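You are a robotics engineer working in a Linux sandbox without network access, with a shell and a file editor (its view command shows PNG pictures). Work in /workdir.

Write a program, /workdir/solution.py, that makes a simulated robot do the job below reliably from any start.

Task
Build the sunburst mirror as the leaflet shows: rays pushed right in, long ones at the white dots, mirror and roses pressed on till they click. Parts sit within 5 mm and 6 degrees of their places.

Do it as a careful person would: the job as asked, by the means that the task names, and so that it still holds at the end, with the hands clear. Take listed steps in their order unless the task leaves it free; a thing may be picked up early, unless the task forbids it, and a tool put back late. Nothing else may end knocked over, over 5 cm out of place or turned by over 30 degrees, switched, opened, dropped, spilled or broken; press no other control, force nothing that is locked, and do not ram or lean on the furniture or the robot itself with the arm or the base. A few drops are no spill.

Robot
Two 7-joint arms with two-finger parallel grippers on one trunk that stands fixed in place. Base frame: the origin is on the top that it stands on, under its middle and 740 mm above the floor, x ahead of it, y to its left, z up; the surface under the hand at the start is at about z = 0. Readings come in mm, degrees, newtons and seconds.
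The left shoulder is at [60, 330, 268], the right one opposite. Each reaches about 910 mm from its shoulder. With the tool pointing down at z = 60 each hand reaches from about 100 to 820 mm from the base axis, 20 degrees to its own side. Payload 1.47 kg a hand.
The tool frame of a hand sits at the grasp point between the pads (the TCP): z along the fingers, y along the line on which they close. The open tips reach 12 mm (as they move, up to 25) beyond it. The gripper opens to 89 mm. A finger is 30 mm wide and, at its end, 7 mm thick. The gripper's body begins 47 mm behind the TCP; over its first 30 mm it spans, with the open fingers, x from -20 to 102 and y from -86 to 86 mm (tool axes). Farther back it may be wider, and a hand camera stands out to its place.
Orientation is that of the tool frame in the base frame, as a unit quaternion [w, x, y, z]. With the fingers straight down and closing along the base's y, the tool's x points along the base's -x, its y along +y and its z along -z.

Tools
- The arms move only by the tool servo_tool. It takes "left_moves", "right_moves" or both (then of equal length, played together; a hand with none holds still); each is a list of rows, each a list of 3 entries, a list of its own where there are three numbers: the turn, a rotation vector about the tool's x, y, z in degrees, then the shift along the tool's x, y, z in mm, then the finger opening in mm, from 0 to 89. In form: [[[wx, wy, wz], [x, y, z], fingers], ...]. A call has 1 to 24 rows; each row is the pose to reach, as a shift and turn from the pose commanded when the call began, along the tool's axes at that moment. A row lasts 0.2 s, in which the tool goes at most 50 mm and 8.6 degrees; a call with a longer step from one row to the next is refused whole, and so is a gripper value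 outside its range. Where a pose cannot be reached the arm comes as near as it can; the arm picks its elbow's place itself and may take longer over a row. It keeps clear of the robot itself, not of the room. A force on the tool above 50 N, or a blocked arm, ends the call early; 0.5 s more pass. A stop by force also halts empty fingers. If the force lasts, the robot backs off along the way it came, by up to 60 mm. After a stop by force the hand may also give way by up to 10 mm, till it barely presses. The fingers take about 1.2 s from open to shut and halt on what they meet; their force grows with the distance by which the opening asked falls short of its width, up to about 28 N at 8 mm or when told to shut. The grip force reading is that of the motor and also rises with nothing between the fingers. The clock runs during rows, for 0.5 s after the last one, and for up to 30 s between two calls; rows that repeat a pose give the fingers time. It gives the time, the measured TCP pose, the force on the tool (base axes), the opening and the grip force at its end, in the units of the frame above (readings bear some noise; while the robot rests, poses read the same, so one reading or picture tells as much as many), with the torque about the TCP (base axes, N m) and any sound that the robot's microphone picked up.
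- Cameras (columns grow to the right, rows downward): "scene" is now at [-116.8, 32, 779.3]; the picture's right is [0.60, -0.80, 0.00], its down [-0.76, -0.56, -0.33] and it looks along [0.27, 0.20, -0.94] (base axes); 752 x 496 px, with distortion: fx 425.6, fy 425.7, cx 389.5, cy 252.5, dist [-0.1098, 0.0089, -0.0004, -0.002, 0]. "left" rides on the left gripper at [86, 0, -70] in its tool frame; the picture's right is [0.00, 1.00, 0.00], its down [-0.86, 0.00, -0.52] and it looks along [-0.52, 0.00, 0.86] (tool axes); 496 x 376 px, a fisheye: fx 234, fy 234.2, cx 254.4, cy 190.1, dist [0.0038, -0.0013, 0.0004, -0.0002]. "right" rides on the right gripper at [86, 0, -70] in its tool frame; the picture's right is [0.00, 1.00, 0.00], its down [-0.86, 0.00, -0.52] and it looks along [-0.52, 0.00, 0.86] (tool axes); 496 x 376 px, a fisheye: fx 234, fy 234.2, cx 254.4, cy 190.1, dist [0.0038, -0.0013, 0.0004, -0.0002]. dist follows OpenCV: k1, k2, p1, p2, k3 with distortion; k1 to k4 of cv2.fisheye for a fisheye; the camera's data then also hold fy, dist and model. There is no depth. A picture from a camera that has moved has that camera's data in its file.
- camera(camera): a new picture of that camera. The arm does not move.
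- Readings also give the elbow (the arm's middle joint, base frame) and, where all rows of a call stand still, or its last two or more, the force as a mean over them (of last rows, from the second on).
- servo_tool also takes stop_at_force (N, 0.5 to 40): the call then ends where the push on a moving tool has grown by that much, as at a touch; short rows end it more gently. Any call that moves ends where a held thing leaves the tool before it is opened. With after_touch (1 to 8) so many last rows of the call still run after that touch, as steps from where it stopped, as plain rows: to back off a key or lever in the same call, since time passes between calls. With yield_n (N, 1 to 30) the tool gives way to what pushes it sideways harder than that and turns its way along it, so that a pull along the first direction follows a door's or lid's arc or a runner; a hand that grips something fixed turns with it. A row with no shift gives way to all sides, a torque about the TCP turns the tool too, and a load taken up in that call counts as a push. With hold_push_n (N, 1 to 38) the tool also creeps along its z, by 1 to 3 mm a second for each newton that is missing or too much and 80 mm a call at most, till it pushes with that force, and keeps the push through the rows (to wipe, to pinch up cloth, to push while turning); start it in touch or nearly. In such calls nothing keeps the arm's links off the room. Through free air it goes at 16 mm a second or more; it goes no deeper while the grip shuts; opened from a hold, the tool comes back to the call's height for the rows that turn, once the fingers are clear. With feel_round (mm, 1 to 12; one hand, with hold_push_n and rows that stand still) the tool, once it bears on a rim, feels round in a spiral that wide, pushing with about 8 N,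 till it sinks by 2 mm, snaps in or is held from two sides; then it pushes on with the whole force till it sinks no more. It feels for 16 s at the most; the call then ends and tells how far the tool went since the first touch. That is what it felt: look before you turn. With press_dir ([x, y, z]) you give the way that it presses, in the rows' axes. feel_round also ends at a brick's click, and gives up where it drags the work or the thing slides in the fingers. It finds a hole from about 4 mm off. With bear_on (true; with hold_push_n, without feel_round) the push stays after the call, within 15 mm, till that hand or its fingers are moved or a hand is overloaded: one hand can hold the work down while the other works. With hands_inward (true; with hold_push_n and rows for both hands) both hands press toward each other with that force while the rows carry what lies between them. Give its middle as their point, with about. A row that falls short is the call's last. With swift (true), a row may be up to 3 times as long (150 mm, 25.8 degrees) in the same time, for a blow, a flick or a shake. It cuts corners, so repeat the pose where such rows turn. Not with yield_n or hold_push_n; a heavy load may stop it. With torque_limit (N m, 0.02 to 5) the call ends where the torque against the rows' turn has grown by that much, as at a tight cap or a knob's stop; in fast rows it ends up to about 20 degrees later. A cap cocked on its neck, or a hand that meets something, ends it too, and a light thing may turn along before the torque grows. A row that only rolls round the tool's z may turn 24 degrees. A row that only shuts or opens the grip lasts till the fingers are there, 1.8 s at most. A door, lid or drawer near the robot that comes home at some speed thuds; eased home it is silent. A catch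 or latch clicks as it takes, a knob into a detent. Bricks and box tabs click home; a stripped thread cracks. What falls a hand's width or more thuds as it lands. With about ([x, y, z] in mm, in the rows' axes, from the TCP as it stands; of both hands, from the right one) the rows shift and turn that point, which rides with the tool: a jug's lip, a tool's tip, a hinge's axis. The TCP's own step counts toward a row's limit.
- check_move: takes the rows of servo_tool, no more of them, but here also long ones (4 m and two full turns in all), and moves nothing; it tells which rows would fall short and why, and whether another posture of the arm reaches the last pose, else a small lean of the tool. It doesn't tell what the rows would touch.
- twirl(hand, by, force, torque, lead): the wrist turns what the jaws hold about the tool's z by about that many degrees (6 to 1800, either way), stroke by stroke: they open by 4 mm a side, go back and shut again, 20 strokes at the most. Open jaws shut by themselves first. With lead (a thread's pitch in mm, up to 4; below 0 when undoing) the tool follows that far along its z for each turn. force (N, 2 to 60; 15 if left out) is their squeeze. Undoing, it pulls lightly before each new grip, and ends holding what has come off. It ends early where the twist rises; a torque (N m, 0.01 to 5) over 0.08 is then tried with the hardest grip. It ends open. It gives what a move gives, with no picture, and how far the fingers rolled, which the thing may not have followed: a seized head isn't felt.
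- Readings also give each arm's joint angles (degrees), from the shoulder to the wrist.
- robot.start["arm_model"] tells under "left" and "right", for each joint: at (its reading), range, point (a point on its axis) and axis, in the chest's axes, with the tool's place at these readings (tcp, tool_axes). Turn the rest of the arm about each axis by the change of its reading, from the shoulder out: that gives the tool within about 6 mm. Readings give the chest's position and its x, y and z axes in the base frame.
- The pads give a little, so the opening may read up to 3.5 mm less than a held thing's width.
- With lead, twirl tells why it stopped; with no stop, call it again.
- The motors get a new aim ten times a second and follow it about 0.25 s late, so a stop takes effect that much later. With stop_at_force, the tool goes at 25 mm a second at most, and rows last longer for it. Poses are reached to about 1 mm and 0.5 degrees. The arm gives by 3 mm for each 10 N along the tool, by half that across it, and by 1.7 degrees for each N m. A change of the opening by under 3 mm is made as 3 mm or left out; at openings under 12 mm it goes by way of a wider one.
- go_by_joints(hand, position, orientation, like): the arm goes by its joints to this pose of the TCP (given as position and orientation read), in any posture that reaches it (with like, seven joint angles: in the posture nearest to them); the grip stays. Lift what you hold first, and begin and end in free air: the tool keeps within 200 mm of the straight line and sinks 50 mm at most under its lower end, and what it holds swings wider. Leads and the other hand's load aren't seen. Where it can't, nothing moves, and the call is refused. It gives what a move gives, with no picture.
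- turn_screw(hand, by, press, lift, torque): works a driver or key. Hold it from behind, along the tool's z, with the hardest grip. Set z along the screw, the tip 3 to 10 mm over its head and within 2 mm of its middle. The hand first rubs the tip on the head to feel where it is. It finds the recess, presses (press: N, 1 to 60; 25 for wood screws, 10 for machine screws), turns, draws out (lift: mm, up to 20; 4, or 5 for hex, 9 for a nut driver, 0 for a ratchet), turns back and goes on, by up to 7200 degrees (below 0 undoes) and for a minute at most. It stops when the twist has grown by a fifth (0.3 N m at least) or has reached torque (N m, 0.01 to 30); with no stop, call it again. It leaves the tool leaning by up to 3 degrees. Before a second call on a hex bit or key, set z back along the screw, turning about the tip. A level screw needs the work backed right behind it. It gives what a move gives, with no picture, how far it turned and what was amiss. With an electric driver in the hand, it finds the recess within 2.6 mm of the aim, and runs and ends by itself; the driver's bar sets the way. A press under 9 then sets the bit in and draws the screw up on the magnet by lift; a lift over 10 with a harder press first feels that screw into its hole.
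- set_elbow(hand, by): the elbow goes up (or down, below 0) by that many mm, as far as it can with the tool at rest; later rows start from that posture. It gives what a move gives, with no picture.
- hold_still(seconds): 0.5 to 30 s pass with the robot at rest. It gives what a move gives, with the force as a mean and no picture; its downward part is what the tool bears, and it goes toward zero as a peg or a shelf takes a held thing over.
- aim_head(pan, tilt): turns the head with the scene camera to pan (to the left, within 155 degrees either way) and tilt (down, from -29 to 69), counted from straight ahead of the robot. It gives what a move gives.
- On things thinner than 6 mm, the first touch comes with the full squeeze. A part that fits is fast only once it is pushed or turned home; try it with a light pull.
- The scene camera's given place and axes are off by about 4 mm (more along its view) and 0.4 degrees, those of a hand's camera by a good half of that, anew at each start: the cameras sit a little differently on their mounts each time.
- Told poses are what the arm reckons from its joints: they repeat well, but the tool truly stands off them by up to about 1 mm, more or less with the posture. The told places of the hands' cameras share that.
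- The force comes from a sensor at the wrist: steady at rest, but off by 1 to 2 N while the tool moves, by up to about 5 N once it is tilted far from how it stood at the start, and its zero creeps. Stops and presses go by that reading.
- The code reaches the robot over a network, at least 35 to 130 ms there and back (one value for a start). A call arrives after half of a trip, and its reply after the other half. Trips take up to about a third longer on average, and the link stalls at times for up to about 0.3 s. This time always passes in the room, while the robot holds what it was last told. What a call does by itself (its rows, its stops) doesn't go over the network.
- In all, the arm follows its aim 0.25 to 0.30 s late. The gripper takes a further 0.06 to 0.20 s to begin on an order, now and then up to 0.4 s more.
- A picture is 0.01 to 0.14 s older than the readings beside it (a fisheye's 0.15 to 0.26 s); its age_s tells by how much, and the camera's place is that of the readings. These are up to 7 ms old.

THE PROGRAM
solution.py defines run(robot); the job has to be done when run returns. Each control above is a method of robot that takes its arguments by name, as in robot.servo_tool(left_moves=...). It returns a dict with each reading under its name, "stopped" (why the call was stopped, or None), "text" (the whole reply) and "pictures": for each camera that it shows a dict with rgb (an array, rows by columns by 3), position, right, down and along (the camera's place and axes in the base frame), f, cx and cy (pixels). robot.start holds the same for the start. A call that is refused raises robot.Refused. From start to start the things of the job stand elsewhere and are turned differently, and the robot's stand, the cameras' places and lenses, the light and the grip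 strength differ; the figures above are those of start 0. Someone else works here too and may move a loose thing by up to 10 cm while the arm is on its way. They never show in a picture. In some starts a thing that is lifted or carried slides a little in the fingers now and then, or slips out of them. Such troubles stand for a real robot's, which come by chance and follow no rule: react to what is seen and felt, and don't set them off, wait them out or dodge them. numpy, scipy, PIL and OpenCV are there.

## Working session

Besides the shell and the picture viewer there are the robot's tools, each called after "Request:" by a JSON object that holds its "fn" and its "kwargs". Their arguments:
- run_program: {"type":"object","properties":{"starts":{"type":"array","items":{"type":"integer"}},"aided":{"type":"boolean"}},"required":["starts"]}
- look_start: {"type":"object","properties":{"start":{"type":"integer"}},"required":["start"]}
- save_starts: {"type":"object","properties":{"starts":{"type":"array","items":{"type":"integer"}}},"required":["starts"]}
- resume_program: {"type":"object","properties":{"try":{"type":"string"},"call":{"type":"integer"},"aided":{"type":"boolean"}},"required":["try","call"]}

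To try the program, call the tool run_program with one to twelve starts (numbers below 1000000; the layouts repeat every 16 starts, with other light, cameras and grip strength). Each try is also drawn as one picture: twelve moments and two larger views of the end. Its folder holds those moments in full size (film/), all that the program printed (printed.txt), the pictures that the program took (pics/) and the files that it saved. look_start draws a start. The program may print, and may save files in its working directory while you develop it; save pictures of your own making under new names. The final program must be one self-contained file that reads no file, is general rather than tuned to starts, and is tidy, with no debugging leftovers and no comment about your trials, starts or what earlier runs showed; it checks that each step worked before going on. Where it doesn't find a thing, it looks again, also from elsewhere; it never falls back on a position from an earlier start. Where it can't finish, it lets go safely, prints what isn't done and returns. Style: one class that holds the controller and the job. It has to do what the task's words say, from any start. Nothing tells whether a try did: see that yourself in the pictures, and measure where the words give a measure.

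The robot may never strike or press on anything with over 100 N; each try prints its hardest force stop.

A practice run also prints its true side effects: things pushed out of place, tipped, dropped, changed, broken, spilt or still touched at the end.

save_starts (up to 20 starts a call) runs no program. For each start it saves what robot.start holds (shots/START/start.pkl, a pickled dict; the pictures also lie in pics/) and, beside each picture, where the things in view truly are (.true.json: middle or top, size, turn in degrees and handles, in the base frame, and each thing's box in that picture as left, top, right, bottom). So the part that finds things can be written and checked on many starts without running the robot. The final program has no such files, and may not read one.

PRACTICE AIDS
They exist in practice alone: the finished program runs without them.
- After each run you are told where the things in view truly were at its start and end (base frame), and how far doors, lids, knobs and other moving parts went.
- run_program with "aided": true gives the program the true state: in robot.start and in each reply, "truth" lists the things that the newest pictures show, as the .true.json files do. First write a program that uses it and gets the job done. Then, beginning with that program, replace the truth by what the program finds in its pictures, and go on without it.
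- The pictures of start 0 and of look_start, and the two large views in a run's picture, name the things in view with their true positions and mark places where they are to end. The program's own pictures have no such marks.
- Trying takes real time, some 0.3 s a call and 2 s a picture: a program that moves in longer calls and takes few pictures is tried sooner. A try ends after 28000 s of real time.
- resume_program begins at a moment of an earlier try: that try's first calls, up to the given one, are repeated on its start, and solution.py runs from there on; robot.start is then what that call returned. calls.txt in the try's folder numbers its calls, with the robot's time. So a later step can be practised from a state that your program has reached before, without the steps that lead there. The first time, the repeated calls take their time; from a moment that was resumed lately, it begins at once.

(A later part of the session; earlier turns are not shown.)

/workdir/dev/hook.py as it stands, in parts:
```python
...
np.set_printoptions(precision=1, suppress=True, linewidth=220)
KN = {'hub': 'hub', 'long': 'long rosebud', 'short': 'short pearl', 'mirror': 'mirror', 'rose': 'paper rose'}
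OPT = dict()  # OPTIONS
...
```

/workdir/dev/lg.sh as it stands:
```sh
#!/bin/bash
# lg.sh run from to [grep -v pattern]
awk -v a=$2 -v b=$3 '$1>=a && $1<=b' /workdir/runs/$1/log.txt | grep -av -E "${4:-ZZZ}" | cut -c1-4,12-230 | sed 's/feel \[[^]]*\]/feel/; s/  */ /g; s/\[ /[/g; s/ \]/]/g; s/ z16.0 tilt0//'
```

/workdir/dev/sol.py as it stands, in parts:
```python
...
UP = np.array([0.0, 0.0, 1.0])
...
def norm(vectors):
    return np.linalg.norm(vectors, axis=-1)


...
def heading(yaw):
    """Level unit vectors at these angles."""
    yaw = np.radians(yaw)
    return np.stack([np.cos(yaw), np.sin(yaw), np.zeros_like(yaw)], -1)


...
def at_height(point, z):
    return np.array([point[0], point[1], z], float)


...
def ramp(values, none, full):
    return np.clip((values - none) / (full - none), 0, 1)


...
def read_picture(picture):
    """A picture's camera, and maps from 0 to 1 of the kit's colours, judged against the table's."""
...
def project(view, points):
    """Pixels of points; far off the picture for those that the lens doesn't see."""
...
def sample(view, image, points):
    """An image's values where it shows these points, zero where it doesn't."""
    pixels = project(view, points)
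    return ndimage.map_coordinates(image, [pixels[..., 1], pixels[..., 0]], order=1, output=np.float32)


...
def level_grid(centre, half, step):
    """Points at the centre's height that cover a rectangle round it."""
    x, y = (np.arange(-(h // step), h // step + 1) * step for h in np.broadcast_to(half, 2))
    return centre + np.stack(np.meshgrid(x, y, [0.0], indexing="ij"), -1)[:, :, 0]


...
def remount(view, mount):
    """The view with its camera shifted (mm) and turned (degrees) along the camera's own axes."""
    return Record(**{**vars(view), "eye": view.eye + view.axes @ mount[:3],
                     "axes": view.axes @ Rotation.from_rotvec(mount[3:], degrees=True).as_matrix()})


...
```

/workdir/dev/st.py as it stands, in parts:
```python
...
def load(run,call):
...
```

```bash
cd /workdir; f(){ dev/lg.sh $1 $2 $3 'posture|scene|inspect|REFU|grip' | sed 's/feel \[[^]]*\]//; s/, /,/g' | cut -c1-90 | tr '\n' ';' | sed 's/  */ /g; s/; [0-9]* \[/ [/g'; echo; echo; }; f 021_start3 836 897; f 021_start7 768 940; f 021_start1 539 583; f 021_start1 608 646; python3 - <<'E'
import re,glob,numpy as np
D={'l':[],'s':[]}
for f in glob.glob('/workdir/runs/021_*/log.txt'):
    last={}
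    for l in open(f,errors='ignore'):
        if ' inspect ' in l:
            for k,a,m,t in re.findall(r'([ls])(\d+):(-?[\d.]+)(?:/-?\d+)?\((-?[\d.]+),',l):
                if last.get(k+a)!=m: D[k].append((float(m),float(t)))
                last[k+a]=m
for k,d in D.items():
    d=np.array(d);e=d[:,0]-d[:,1];print(k,len(d),e.mean(),e.std(),np.percentile(e,[2,50,98]),np.percentile(d[:,1],[2,10,25,50]))
E
```

```text
 836 hub [366.6 -576.] 149.94 moved 0.4 n6 sc1.000 mf0.26 err [-0.4 1.] 59.9; 836 FIT mirror 0; 836 take mirror right [228. -358. 0.] [300,0,0,0] 41; 840 part mirror [228.4 -355.9 0.] moved 2.1 mf0.0 err [-2.6 3.1] 47.0 z6.0 tilt0; 845 inhand mirror [3.3 -0. -0.3] tilt 0 w 58.1 27.3; 847 hub [367.3 -576.9] 150.17 moved 1.4 n6 sc1.002 mf0.20 err [0.3 0.1] -59.8; 847 sits mirror 300 True [-0.5 0. 25.3] [0. 0. 0.] [-0.54,0.75,0.17] [-0.23,0.43,0.25] [-0.26,0.48,0.16] [-0.27,0.3,-2.07] [0.92,0.89,-7.62] [-0.31,0.56,-0.57]; 855 lay mirror right [164. -788. 0.] 31; 859 feel-end [0.37,0.49,0.2]; 861 FIT mirror 0; 861 take mirror right [164. -788. 0.] [90,0,0,0] 9; 865 part mirror [160.2 -781.4 -0.] moved 7.7 mf0.0 err [-0.8 4.6] -27.0 z6.0 tilt0; 870 inhand mirror [-3.7 -1. -0.] tilt 0 w 58.1 27.4; 871 inhand mirror [-2.1 0.6 0.2] tilt 0 w 58.1 27.2; 872 hub [366.9 -575.7] 150.02 moved 1.5 n6 sc0.999 mf0.16 err [-0.1 1.3] -60.0; 872 sits mirror 90 True [0.1 -0. 24.9] [0. 0. 0.] [-0.33,-0.84,0.18] [0.23,-0.85,0.19] [-0.1,-0.66,0.02] [0.56,-0.42,-0.98] [1.48,-0.55,-2.53] [-0.43,-0.46,-0.14] [-1.38,-0.8,-2.49] [-3.72,-1.25,-7.38] [-3.91,-1.94,-11.34] [-3.8,-0.9,-14.89] [-4.09,-1.59,-18.7]; 885 !! servo_tool None ['heard: snap'] [-4.08,0.05,-20.52] [1.99,-0.51,-2.97] [1.67,0.04,-2.41]; 887 feel-end [1.67,0.04,-2.41]; 892 hub [360.1 -571.2] 149.95 moved 8.2 n6 sc0.999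 mf0.12 err [-0.9 1.8] 60.0; 894 hub [359.8 -570.8] 149.88 moved 0.5 n5 sc0.998 mf0.31 err [-1.2 2.2] 59.9; 896 hub [360.7 -571.4] 149.97 moved 1.1 n5 sc1.000 mf0.11 err [-0.3 1.6] 60.0;

 768 hub [-21.4 -727.9] 242.67 moved 1.7 n6 sc0.998 mf0.31 err [-1.4 1.1] -59.3; 768 FIT mirror 0; 768 take mirror right [22. -144. 0.] [240,0,0,0] 58; 775 part mirror [15.9 -137. -0.] moved 9.2 mf0.0 err [1.9 4.] 27.0 z6.0 tilt0; 775 take mirror right [15.9 -137. -0.] [240,0,0,0] 48; 777 part mirror [16.1 -136.7 -0.] moved 0.4 mf0.0 err [2.1 4.3] 27.0 z6.0 tilt0; 782 inhand mirror [4.4 0.3 -0.4] tilt 0 w 58.0 27.5; 787 hub [-20.7 -729.1] 242.63 moved 1.4 n5 sc1.000 mf0.13 err [-0.7 -0.1] -59.4; 787 sits mirror 240 True [-0.2 0. 25.1] [0. 0. 0.] [0.16,-1.24,0.12] [0.12,-1.02,0.06] [-0.06,-1.15,0.1] [-0.38,-0.92,-2.42] [-1.48,-0.29,-7.15] [-0.02,-1.02,-1.15]; 795 lay mirror right [308. -692. 0.] 31; 799 feel-end [0.89,-1.11,-0.39]; 801 FIT mirror 0; 801 take mirror right [308. -692. 0.] [30,0,0,0] 9; 805 part mirror [305.7 -698.4 -0.] moved 6.8 mf0.0 err [-1.3 -2.4] -8.0 z6.0 tilt0; 810 inhand mirror [2.4 0.7 -0.4] tilt 0 w 57.6 27.1; 812 hub [-19.6 -728.2] 242.71 moved 1.5 n5 sc0.998 mf0.10 err [0.4 0.8] -59.3; 812 sits mirror 30 True [-0.3 -0. 25.4] [0. 0. 0.] [1.13,0.62,-0.03] [1.12,0.71,-0.02] [1.17,0.74,0.08] [0.2,0.75,-1.28] [0.6,0.68,-0.7] [0.6,1.12,-0.07] [1.15,0.01,-3.82] [1.35,-0.01,-6.62] [1.63,-1.91,-11.37] [2.19,-2.78,-15.45]; 824 !! servo_tool None ['heard: snap'] [1.97,-2.42,-17.78] [0.68,2.46,-2.46]; 825 feel-end [0.68,2.46,-2.46]; 830 hub [-17.5 -725.4] 242.51 moved 3.8 n6 sc0.999 mf0.25 err [-0.5 0.6] -59.5; 830 PUSH long 300 4.5; 832 hub [-18.6 -724.7] 242.67 moved 1.4 n6 sc0.998 mf0.29 err [-1.6 1.3] -59.3; 835 hub [-16.8 -724.7] 242.58 moved 1.8 n6 sc0.994 mf0.30 err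 [0.2 1.3] -59.4 [0.99,0.72,-0.46] [1.07,1.08,-0.45] [1.26,0.4,-2.71] [0.94,1.01,-0.84]; 844 feel-end [0.93,0.84,-0.49]; 849 hub [-18.4 -724.9] 242.56 moved 1.6 n6 sc0.997 mf0.23 err [-1.4 1.1] -59.4; 849 PUSH long 0 5.8; 851 hub [-17.6 -725.6] 242.4 moved 1.2 n6 sc0.998 mf0.22 err [-0.6 0.4] -59.6; 854 hub [-17.7 -724.6] 242.51 moved 1.0 n6 sc1.000 mf0.23 err [-0.7 1.4] -59.5 [-0.08,-1.38,-0.36] [-0.09,-1.2,-0.42] [-0.01,-1.24,-2.33]; 862 feel-end [1.27,-1.19,-3.05]; 867 hub [-17.9 -725.4] 242.39 moved 0.9 n5 sc0.998 mf0.12 err [-0.9 0.6] -59.6; 867 PUSH short 330 3.4; 869 hub [-17.7 -724.7] 242.54 moved 0.9 n6 sc0.998 mf0.19 err [-0.7 1.3] -59.5; 872 hub [-16.9 -724.5] 242.39 moved 1.0 n6 sc0.995 mf0.20 err [0.1 1.5] -59.6 [0.69,1.21,-0.56] [0.71,1.29,-0.63] [1.03,0.91,-2.88] [0.73,1.12,-3.1] [0.7,1.3,-1.21]; 882 feel-end [0.56,0.88,-1.11]; 887 hub [-18. -725.4] 242.41 moved 1.5 n6 sc1.000 mf0.23 err [-1. 0.6] -59.6; 889 hub [-17.6 -725.8] 242.39 moved 0.6 n5 sc1.000 mf0.19 err [-0.6 0.2] -59.6; 891 hub [-16.9 -724.5] 242.5 moved 1.7 n5 sc0.999 mf0.18 err [0.1 1.5] -59.5; 893 hub [-18. -724.1] 242.43 moved 1.3 n5 sc0.997 mf0.26 err [-1. 1.9] -59.6; 893 FIT rose 60; 893 take rose right [212. -838. 0.] [0,0,0,0] 5; 896 part rose [209.8 -836.7 0.] moved 2.5 mf0.0 err [-1.2 0.3] 30.0 z15.0 tilt0; 901 inhand rose [1. 0.5 0.6] tilt 0 w 32.0 14.3; 903 hub [-17.9 -724.8] 242.53 moved 0.8 n6 sc0.999 mf0.19 err [-0.9 1.2] -59.5; 903 sits rose 0 True [-0.4 -0. 26.4] [0. 0. 0.] [1.33,-0.88,-0.61] [1.41,-0.79,-0.67] [1.29,-0.69,-0.53] [1.02,-1.45,-1.48] [1.06,-0.95,-0.57] [1.05,-0.91,-0.66] [0.62,-1.49,-3.21] [-0.61,-2.58,-7.51]; 913 !! servo_tool None ['heard: snap'] [-0.45,-2.88,-9.44] [1.58,0.05,-1.22]; 914 feel-end [1.58,0.05,-1.22]; 919 hub [-16. -723.9] 242.26 moved 2.4 n5 sc0.998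 mf0.13 err [0. 1.1] -59.7; 919 FIT rose 180; 919 take rose right [102. 98. 0.] [30,0,0,0] 13; 925 part rose [94.9 94.9 -0.] moved 7.7 mf0.0 err [-2.1 -2.1] 27.0 z15.0 tilt0; 930 inhand rose [3.3 -0.1 0.5] tilt 0 w 32.0 13.5; 934 hub [-18.6 -725.] 242.07 moved 3.0 n5 sc0.998 mf0.37 err [-2.6 0.] -59.9; 934 sits rose 30 True [-0.1 -0. 26.5] [0. 0. 0.] [0.1,-1.61,-0.48] [0.1,-1.66,-1.2];

 539 hub [-69.6 -788.3] 306.71 moved 2.2 n6 sc1.000 mf0.50 err [-0.6 -0.3] -0.3; 539 FIT mirror 0; 539 take mirror right [82. -172. 0.] [210,0,0,0] 51; 545 part mirror [90.7 -167.8 -0.] moved 9.6 mf0.0 err [1.7 1.2] 23.0 z6.0 tilt0; 545 take mirror right [90.7 -167.8 -0.] [210,0,0,0] 44; 547 part mirror [90.7 -168.8 0.] moved 0.9 mf0.0 err [1.7 0.2] 23.0 z6.0 tilt0; 552 inhand mirror [1.5 -0.3 -0.4] tilt 0 w 57.5 27.6; 556 hub [-70. -788.5] 306.57 moved 0.6 n5 sc1.001 mf0.12 err [-1. -0.5] -0.4; 556 sits mirror 210 True [-0.2 0. 25.3] [0. 0. 0.] [0.17,0.2,0.18] [0.2,0.17,0.16] [0.2,0.17,0.09] [-0.18,-0.21,-0.63] [-1.04,-1.41,-3.52] [-0.08,-0.03,0.2] [-0.56,-0.44,-2.85] [-1.32,-1.16,-5.87] [-0.92,-0.48,-9.3] [-0.92,-2.13,-12.99] [-1.64,-1.14,-16.51]; 569 !! servo_tool None ['heard: snap'] [-0.07,-0.62,-18.14] [1.26,1.99,-5.08] [0.97,1.6,-2.38]; 571 feel-end [0.97,1.6,-2.38]; 577 hub [-68.6 -789.2] 306.41 moved 1.7 n6 sc1.000 mf0.14 err [0.4 -0.2] -0.6; 579 hub [-68.5 -789.3] 306.41 moved 0.2 n6 sc0.999 mf0.22 err [0.5 -0.3] -0.6; 581 hub [-70.1 -790.1] 306.34 moved 1.9 n6 sc1.007 mf0.55 err [-1.1 -1.1] -0.7; 583 hub [-69.1 -789.7] 306.52 moved 1.2 n5 sc1.001 mf0.23 err [-0.1 -0.7] -0.5; 583 PUSH long 120 3.5;

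 608 hub [-68.6 -790.2] 305.86 moved 0.9 n6 sc1.001 mf0.31 err [-0.6 -1.2] -0.1; 608 FIT rose 0; 608 take rose right [16. -526. 0.] [30,0,0,0] 37; 612 part rose [17.3 -529.6 0.] moved 3.9 mf0.0 err [-1.7 -2.6] 3.0 z15.0 tilt0; 617 inhand rose [1.5 -0.3 -0.2] tilt 0 w 32.1 12.8; 620 hub [-68.4 -790.] 306.09 moved 0.6 n6 sc0.999 mf0.09 err [-0.4 -1.] 0.1; 620 sits rose 30 True [0.1 -0. 27.7] [0. 0. 0.] [0.26,0.44,0.15] [0.22,0.52,0.11] [-0.42,0.26,-0.71] [-1.19,-0.22,-2.08] [-0.21,0.38,-0.2] [0.01,0.33,-0.03] [-0.59,-0.1,-2.7] [0.15,0.69,-4.92]; 630 !! servo_tool None ['heard: snap'] [-0.49,0.44,-6.92] [-0.53,-0.17,-2.65] [0.03,0.14,-0.54]; 632 feel-end [0.03,0.14,-0.54]; 638 hub [-68. -791.] 305.35 moved 2.0 n5 sc1.001 mf0.09 err [0. -1.] -0.7; 638 FIT rose 120; 638 take rose right [-126. -58. 0.] [180,-14,0,0] 68; 646 TROUBLE a part (rose) is not where it was; 646 explore;

l 577 -0.22876949740034663 0.743338324999287 [-1.648 -0.2    1.2  ] [-0.5  0.   0.5  1.4]
s 351 -1.4472934472934473 0.6515703773374973 [-3.  -1.5 -0.3] [-0.4  0.   0.2  1.6]
```

```bash
cd /workdir; cat dev/pics.py; ls runs/021_start3/pics | tail -8; ls runs/021_start3/pics | wc -l; tail -3 runs/021_start3/calls.txt | cut -c1-200
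```

```text
import json,glob,numpy as np
from PIL import Image
def load(f):
    f=f[:-4] if f.endswith('.png') else f
    d=json.load(open(f+'.json'));d['rgb']=np.array(Image.open(f+'.png').convert('RGB'));return d
957_right.json
957_right.png
959_right.json
959_right.png
961_right.json
961_right.png
965_right.json
965_right.png
296
908 1627.3 s servo_tool
909 1628.9 s servo_tool
910 1632.8 s go_by_joints
```

```bash
cd /workdir; cat runs/021_start3/pics/965_right.json | tr -d ' \n' | cut -c1-600; echo; grep -c camera runs/021_start3/calls.txt; grep camera runs/021_start3/calls.txt | tail -3; ls runs/021_start3/pics | head -12 | tr '\n' ' '; python3 -c "
import pickle
a=pickle.load(open('runs/021_start3/replies.pkl','rb'));c=[x for x in a if x[1]=='camera'];print(len(c),c[-1][0],list(c[-1][2]))"
```

```text
{"position":[322.5,-548.8,187.3],"right":[0.5006,0.8657,-0.0005],"down":[0.7411,-0.4283,0.5171],"along":[0.4474,-0.2593,-0.856],"f":234.0,"cx":254.4,"cy":190.1,"fy":234.2,"dist":[0.0038,-0.0013,0.0004,-0.0002],"model":"fisheye","age_s":0.156}

145
893 1602.0 s camera
895 1604.7 s camera
899 1612.3 s camera
000_left.json 000_left.png 000_right.json 000_right.png 000_scene.json 000_scene.png 007_left.json 007_left.png 010_left.json 010_left.png 012_left.json 012_left.png 145 904 ['stopped', 'taken', 'truth']
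```

```bash
cd /workdir; cat >> dev/st.py <<'E'
import pics
class Run:
    def __init__(s,run):
        s.d=f'/workdir/runs/{run}';a=pickle.load(open(s.d+'/replies.pkl','rb'));s.R={n:o for n,_,o in a}
        fs=sorted((f for f in glob.glob(s.d+'/pics/*.png') if '/000_' not in f),key=lambda f:int(f.split('/')[-1].split('_')[0]))
        s.F=dict(zip([n for n,k,_ in a if k=='camera'],fs));s.L=[(int(l[:4]),l[12:].strip()) for l in open(s.d+'/log.txt',errors='ignore') if l[:4].strip().isdigit()]
        s.mounts=pickle.load(open(max(glob.glob(s.d+'/state*.pkl'),key=lambda f:int(re.findall(r'state(\d+)',f)[0])),'rb'))['mounts']
    def view(s,n):
        f=s.F[n];return remount(read_picture(pics.load(f)),s.mounts.get(f.split('_')[-1][:-4],np.zeros(6)))
    def hand(s,n): return s.F[n].split('_')[-1][:-4]
    def pose(s,n):
        h=s.hand(n);o=s.R[max(k for k in s.R if k<n and h+'_position' in s.R[k])];return np.array(o[h+'_position']),Rotation.from_quat(np.roll(o[h+'_orientation'],-1)).as_matrix()
    def true(s,n,name,near): return min((t for t in s.R[n]['truth'] if name in t['name']),key=lambda t:norm(np.array(t['centre'])-near),default=None)
def vec(t): return np.array(t.strip('[]').replace(',',' ').split(),float)
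def tile(ims,n):
    ims=ims+[np.zeros_like(ims[0])]*(-len(ims)%n);return np.vstack([np.hstack(ims[i:i+n]) for i in range(0,len(ims),n)])
E
cat > /tmp/w3.py <<'E'
from st import *
ims=[]
for run in ('021_start1','021_start3','021_start7'):
    r=Run(run)
    for n,l in r.L:
        w=l.split()
        if w[0] in('part','sits') and w[1] in('mirror','rose') and n not in (547,777,795,802,688):
            v=r.view(n);t=r.true(n,{'mirror':'gilt mirror','rose':'paper rose'}[w[1]],r.pose(n)[0]);c=np.array(t['centre'])
            if norm(c-r.pose(n)[0])>130: continue
            u=project(v,c);S=213;k=S/(2*234*(44 if w[1]=='mirror' else 30)/norm(c-v.eye))
            im=cv2.warpAffine(v.rgb,np.array([[k,0,S/2-k*u[0]],[0,k,S/2-k*u[1]]]),(S,S),flags=cv2.INTER_CUBIC);cv2.circle(im,(S//2,S//2),2,(0,255,0),-1);cv2.putText(im,f'{run[9:]}:{n}',(2,12),0,.45,(255,255,0));ims.append(im)
cv2.imwrite('/tmp/m.png',tile(ims,6)[...,::-1])
E
dev/py /tmp/w3.py
```

```text
(no output)
```

View /tmp/m.png

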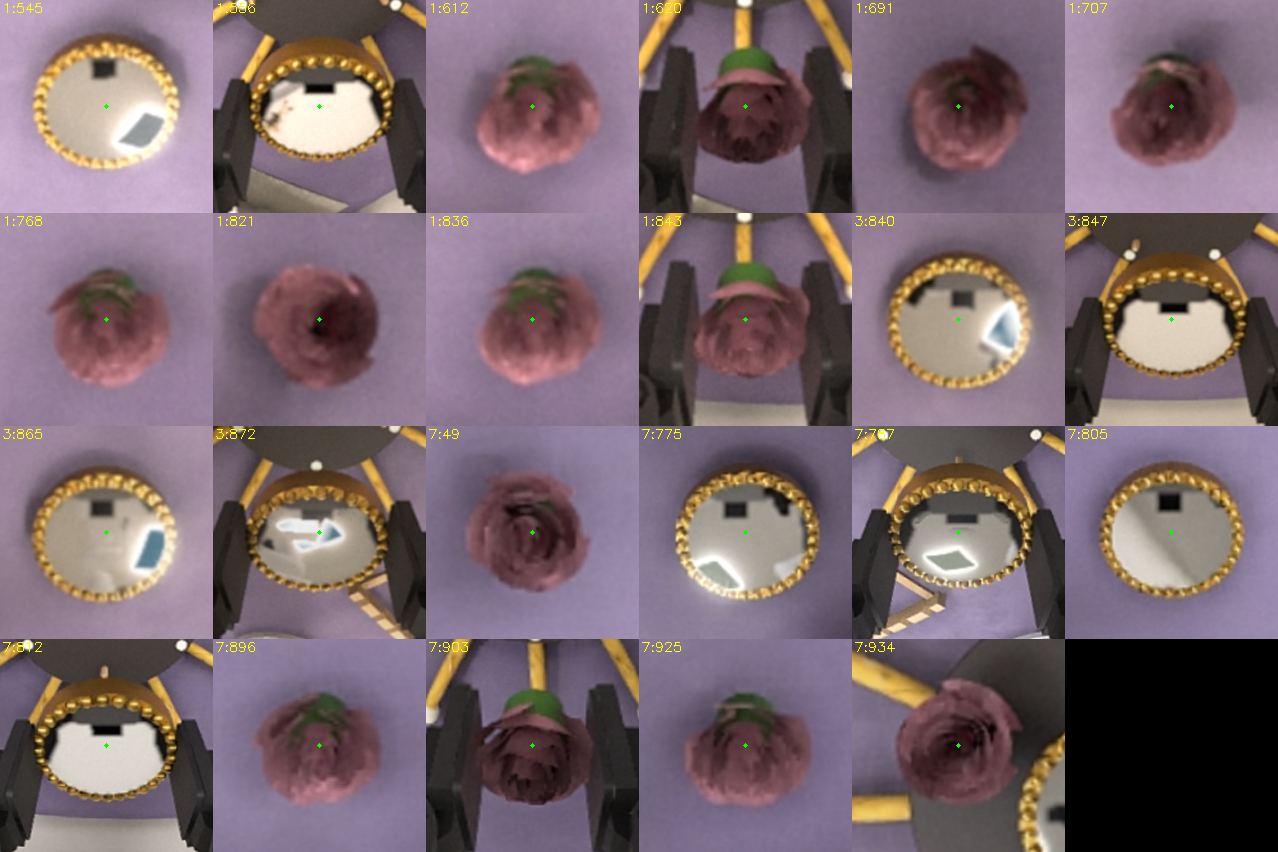

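```bash
cd /workdir; cat > /tmp/w3.py <<'E'
from st import *
np.set_printoptions(precision=1)
def ring(view,at,z,R):
    for half,step in ((12,1.0),(1.5,0.25)):
        grid=level_grid(at,half,step).reshape(-1,3);ways=heading(np.arange(0,360,4))
        on,inside=(sample(view,view.gold,grid[:,None]+z*UP+r*ways).mean(1) for r in (R,R-3))
        at=grid[(on-inside).argmax()]
    return at,(on-inside).max()
for run in ('021_start1','021_start3','021_start7','021_start9','021_start11'):
    r=Run(run)
    for n,l in r.L:
        w=l.split()
        if w[0] in('part','sits') and w[1] in('mirror','rose') and n!=934:
            v=r.view(n);p,A=r.pose(n);t=r.true(n,{'mirror':'gilt mirror','rose':'paper rose'}[w[1]],p);c=np.array(t['centre'])
            if norm(c-p)>130: continue
            if w[1]=='mirror':
                b=c-5.5*UP if w[0]=='sits' else c*[1,1,0]
                print(run[9:],n,w[:2],*[f"{((a-b)@A)[:2]}{s:.2f}" for a,s in (ring(v,b+[3,-4,0],z,R) for z,R in((9,25.5),(9,26.5),(9,27.5),(10,26.5)))])
            elif w[0]=='part':
                o=[]
                for im,z in((v.rose,20),(np.maximum(v.rose,v.green),20),(ramp(v.yellow,-.08,-.02)*1.,18)):
                    ce=at_height(c,z)
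                    for _ in range(4):
                        g=level_grid(ce,24,.5);wt=sample(v,im,g)*(norm(g-ce)<24)+1e-9;ce=np.tensordot(wt,g,2)/wt.sum()
                    o.append(((ce-c)*[1,1,0]@A)[:2])
                print(run[9:],n,w[:2],*o,'eye',((v.eye-c)*[1,1,0]@A)[0]//1,(v.eye-c)[2]//1)
            else:
                b=c-14.7*UP;st=np.arange(0,25,.25);g=sample(v,v.green,b+st[:,None]*A[:,0]);print(run[9:],n,w[:2],(b-p)@A,st[g>.5].min(),st[g>.5].max(),g.max())
E
dev/py /tmp/w3.py | sort -k4,4 -k3,3 -s | tr -d "'"
```

```text
 b=c-14.7*UP;st=np.arange(0,25,.25);g=sample(v,v.green,b+st[:,None]*A[:,0]);print(run[9:],n,w[:2],(b-p)@A,st[g>.5].min(),st[g>.5].max(),g.max())
 ~~~~~~~~~~~~^^
1 545 [part, mirror] [-0 -1.5]0.54 [-0.4 -0.3]0.69 [-0.6 -0 ]0.62 [0.3 -0.1]0.70
1 547 [part, mirror] [0.2 -1.9]0.61 [-0.1 -1.2]0.69 [-0.3 -0.5]0.52 [0.4 -1.2]0.68
1 556 [sits, mirror] [-3.8 0.9]0.64 [-2.9 0.6]0.98 [-2.7 0.8]0.88 [-1.8 0.8]0.99
1 612 [part, rose] [-2.8 1.5] [-2.3 1.4] [0.4 1.4] eye 83.0 156.0
1 691 [part, rose] [-0.8 2.2] [-0.8 2.2] [0 1.9] eye 59.0 175.0
1 707 [part, rose] [-0.9 0.8] [-0.9 0.8] [1.3 0.4] eye 85.0 156.0
1 768 [part, rose] [-3.5 0.8] [-3.3 0.8] [0.1 0.7] eye 82.0 156.0
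1 620 [sits, rose] [2 -0.4 28.1] 2.75 9.25 1.0
 File "/tmp/w3.py", line 28, in <module>
 return umr_minimum(a, axis, None, out, keepdims, initial, where)
Traceback (most recent call last):
ValueError: zero-size  to reduction operation minimum which has no identity
```

```bash
cd /workdir; sed -i 's/if norm(c-p)>130: continue/if norm(c-p)>(130 if w[0]=="part" else 40): continue/; s/((9,25.5),(9,26.5),(9,27.5),(10,26.5))/((10,26.7),(11,26.7),(12,26.7))/; s/st\[g>.5\].min(),st\[g>.5\].max()/st[g>.5*g.max()][[0,-1]]/' /tmp/w3.py; dev/py /tmp/w3.py | sort -k4,4 -k3,3 -s | tr -d "'"
```

```text
1 545 [part, mirror] [0.3 -0.1]0.70 [0.7 -0.2]0.70 [1.2 -0.1]0.68
1 547 [part, mirror] [0.3 -1 ]0.66 [0.8 -1 ]0.63 [1.3 -0.7]0.60
3 840 [part, mirror] [-2.2 0.8]0.70 [-1.6 0.8]0.67 [-0.9 0.6]0.64
3 865 [part, mirror] [-2.8 -1.2]0.67 [-2.3 -1.1]0.66 [-1.8 -1 ]0.64
7 775 [part, mirror] [-2 0]0.78 [-1.7 0.1]0.76 [-1.1 0.1]0.74
7 777 [part, mirror] [-2.7 0.4]0.76 [-2.1 0.4]0.73 [-1.8 0.4]0.70
7 805 [part, mirror] [-1 -0.3]0.98 [-0.5 -0.3]0.97 [0.1 -0.3]0.94
1 556 [sits, mirror] [-1.5 0.8]0.98 [-0.8 0.7]0.95 [0.3 0.5]0.86
3 847 [sits, mirror] [-3.2 1 ]0.99 [-2.2 1 ]0.96 [-1.5 1 ]0.89
3 872 [sits, mirror] [-4 -1.5]0.99 [-3 -1.2]0.98 [-2.2 -1.3]0.95
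7 787 [sits, mirror] [-1.6 0.8]0.85 [-0.4 0.8]0.84 [0.5 0.9]0.80
7 812 [sits, mirror] [-2 -0.6]0.99 [-1.2 -0.6]0.96 [0 -0.5]0.86
1 612 [part, rose] [-2.8 1.5] [-2.3 1.4] [0.4 1.4] eye 83.0 156.0
1 691 [part, rose] [-0.8 2.2] [-0.8 2.2] [0 1.9] eye 59.0 175.0
1 707 [part, rose] [-0.9 0.8] [-0.9 0.8] [1.3 0.4] eye 85.0 156.0
1 768 [part, rose] [-3.5 0.8] [-3.3 0.8] [0.1 0.7] eye 82.0 156.0
1 795 [part, rose] [-1.2 -0.2] [-1.1 -0.2] [1.4 -0.7] eye 86.0 155.0
1 821 [part, rose] [-1.4 -0.9] [-1.4 -0.9] [-1.2 -0.3] eye -20.0 182.0
1 836 [part, rose] [-2.9 2.3] [-2.4 2.2] [0.3 2 ] eye 85.0 155.0
7 49 [part, rose] [1.4 -1.7] [1.4 -1.7] [2.1 -1.6] eye 56.0 177.0
7 896 [part, rose] [-1.2 -0.3] [-0.6 -0.2] [1.5 -1.2] eye 87.0 158.0
7 925 [part, rose] [-2.9 0.8] [-2.2 0.8] [1.2 0.8] eye 90.0 158.0
9 60 [part, rose] [-1.7 0.3] [-1.6 0.2] [2.3 -0 ] eye 86.0 158.0
11 45 [part, rose] [-1.6 -0.5] [-1.6 -0.5] [2.4 -3.4] eye 51.0 174.0
1 620 [sits, rose] [2 -0.4 28.1] [2.8 9.2] 1.0
1 843 [sits, rose] [2.6 -0.3 26.9] [2.8 8.8] 1.0
7 903 [sits, rose] [1.4 0.5 27 ] [0 8.2] 1.0
```

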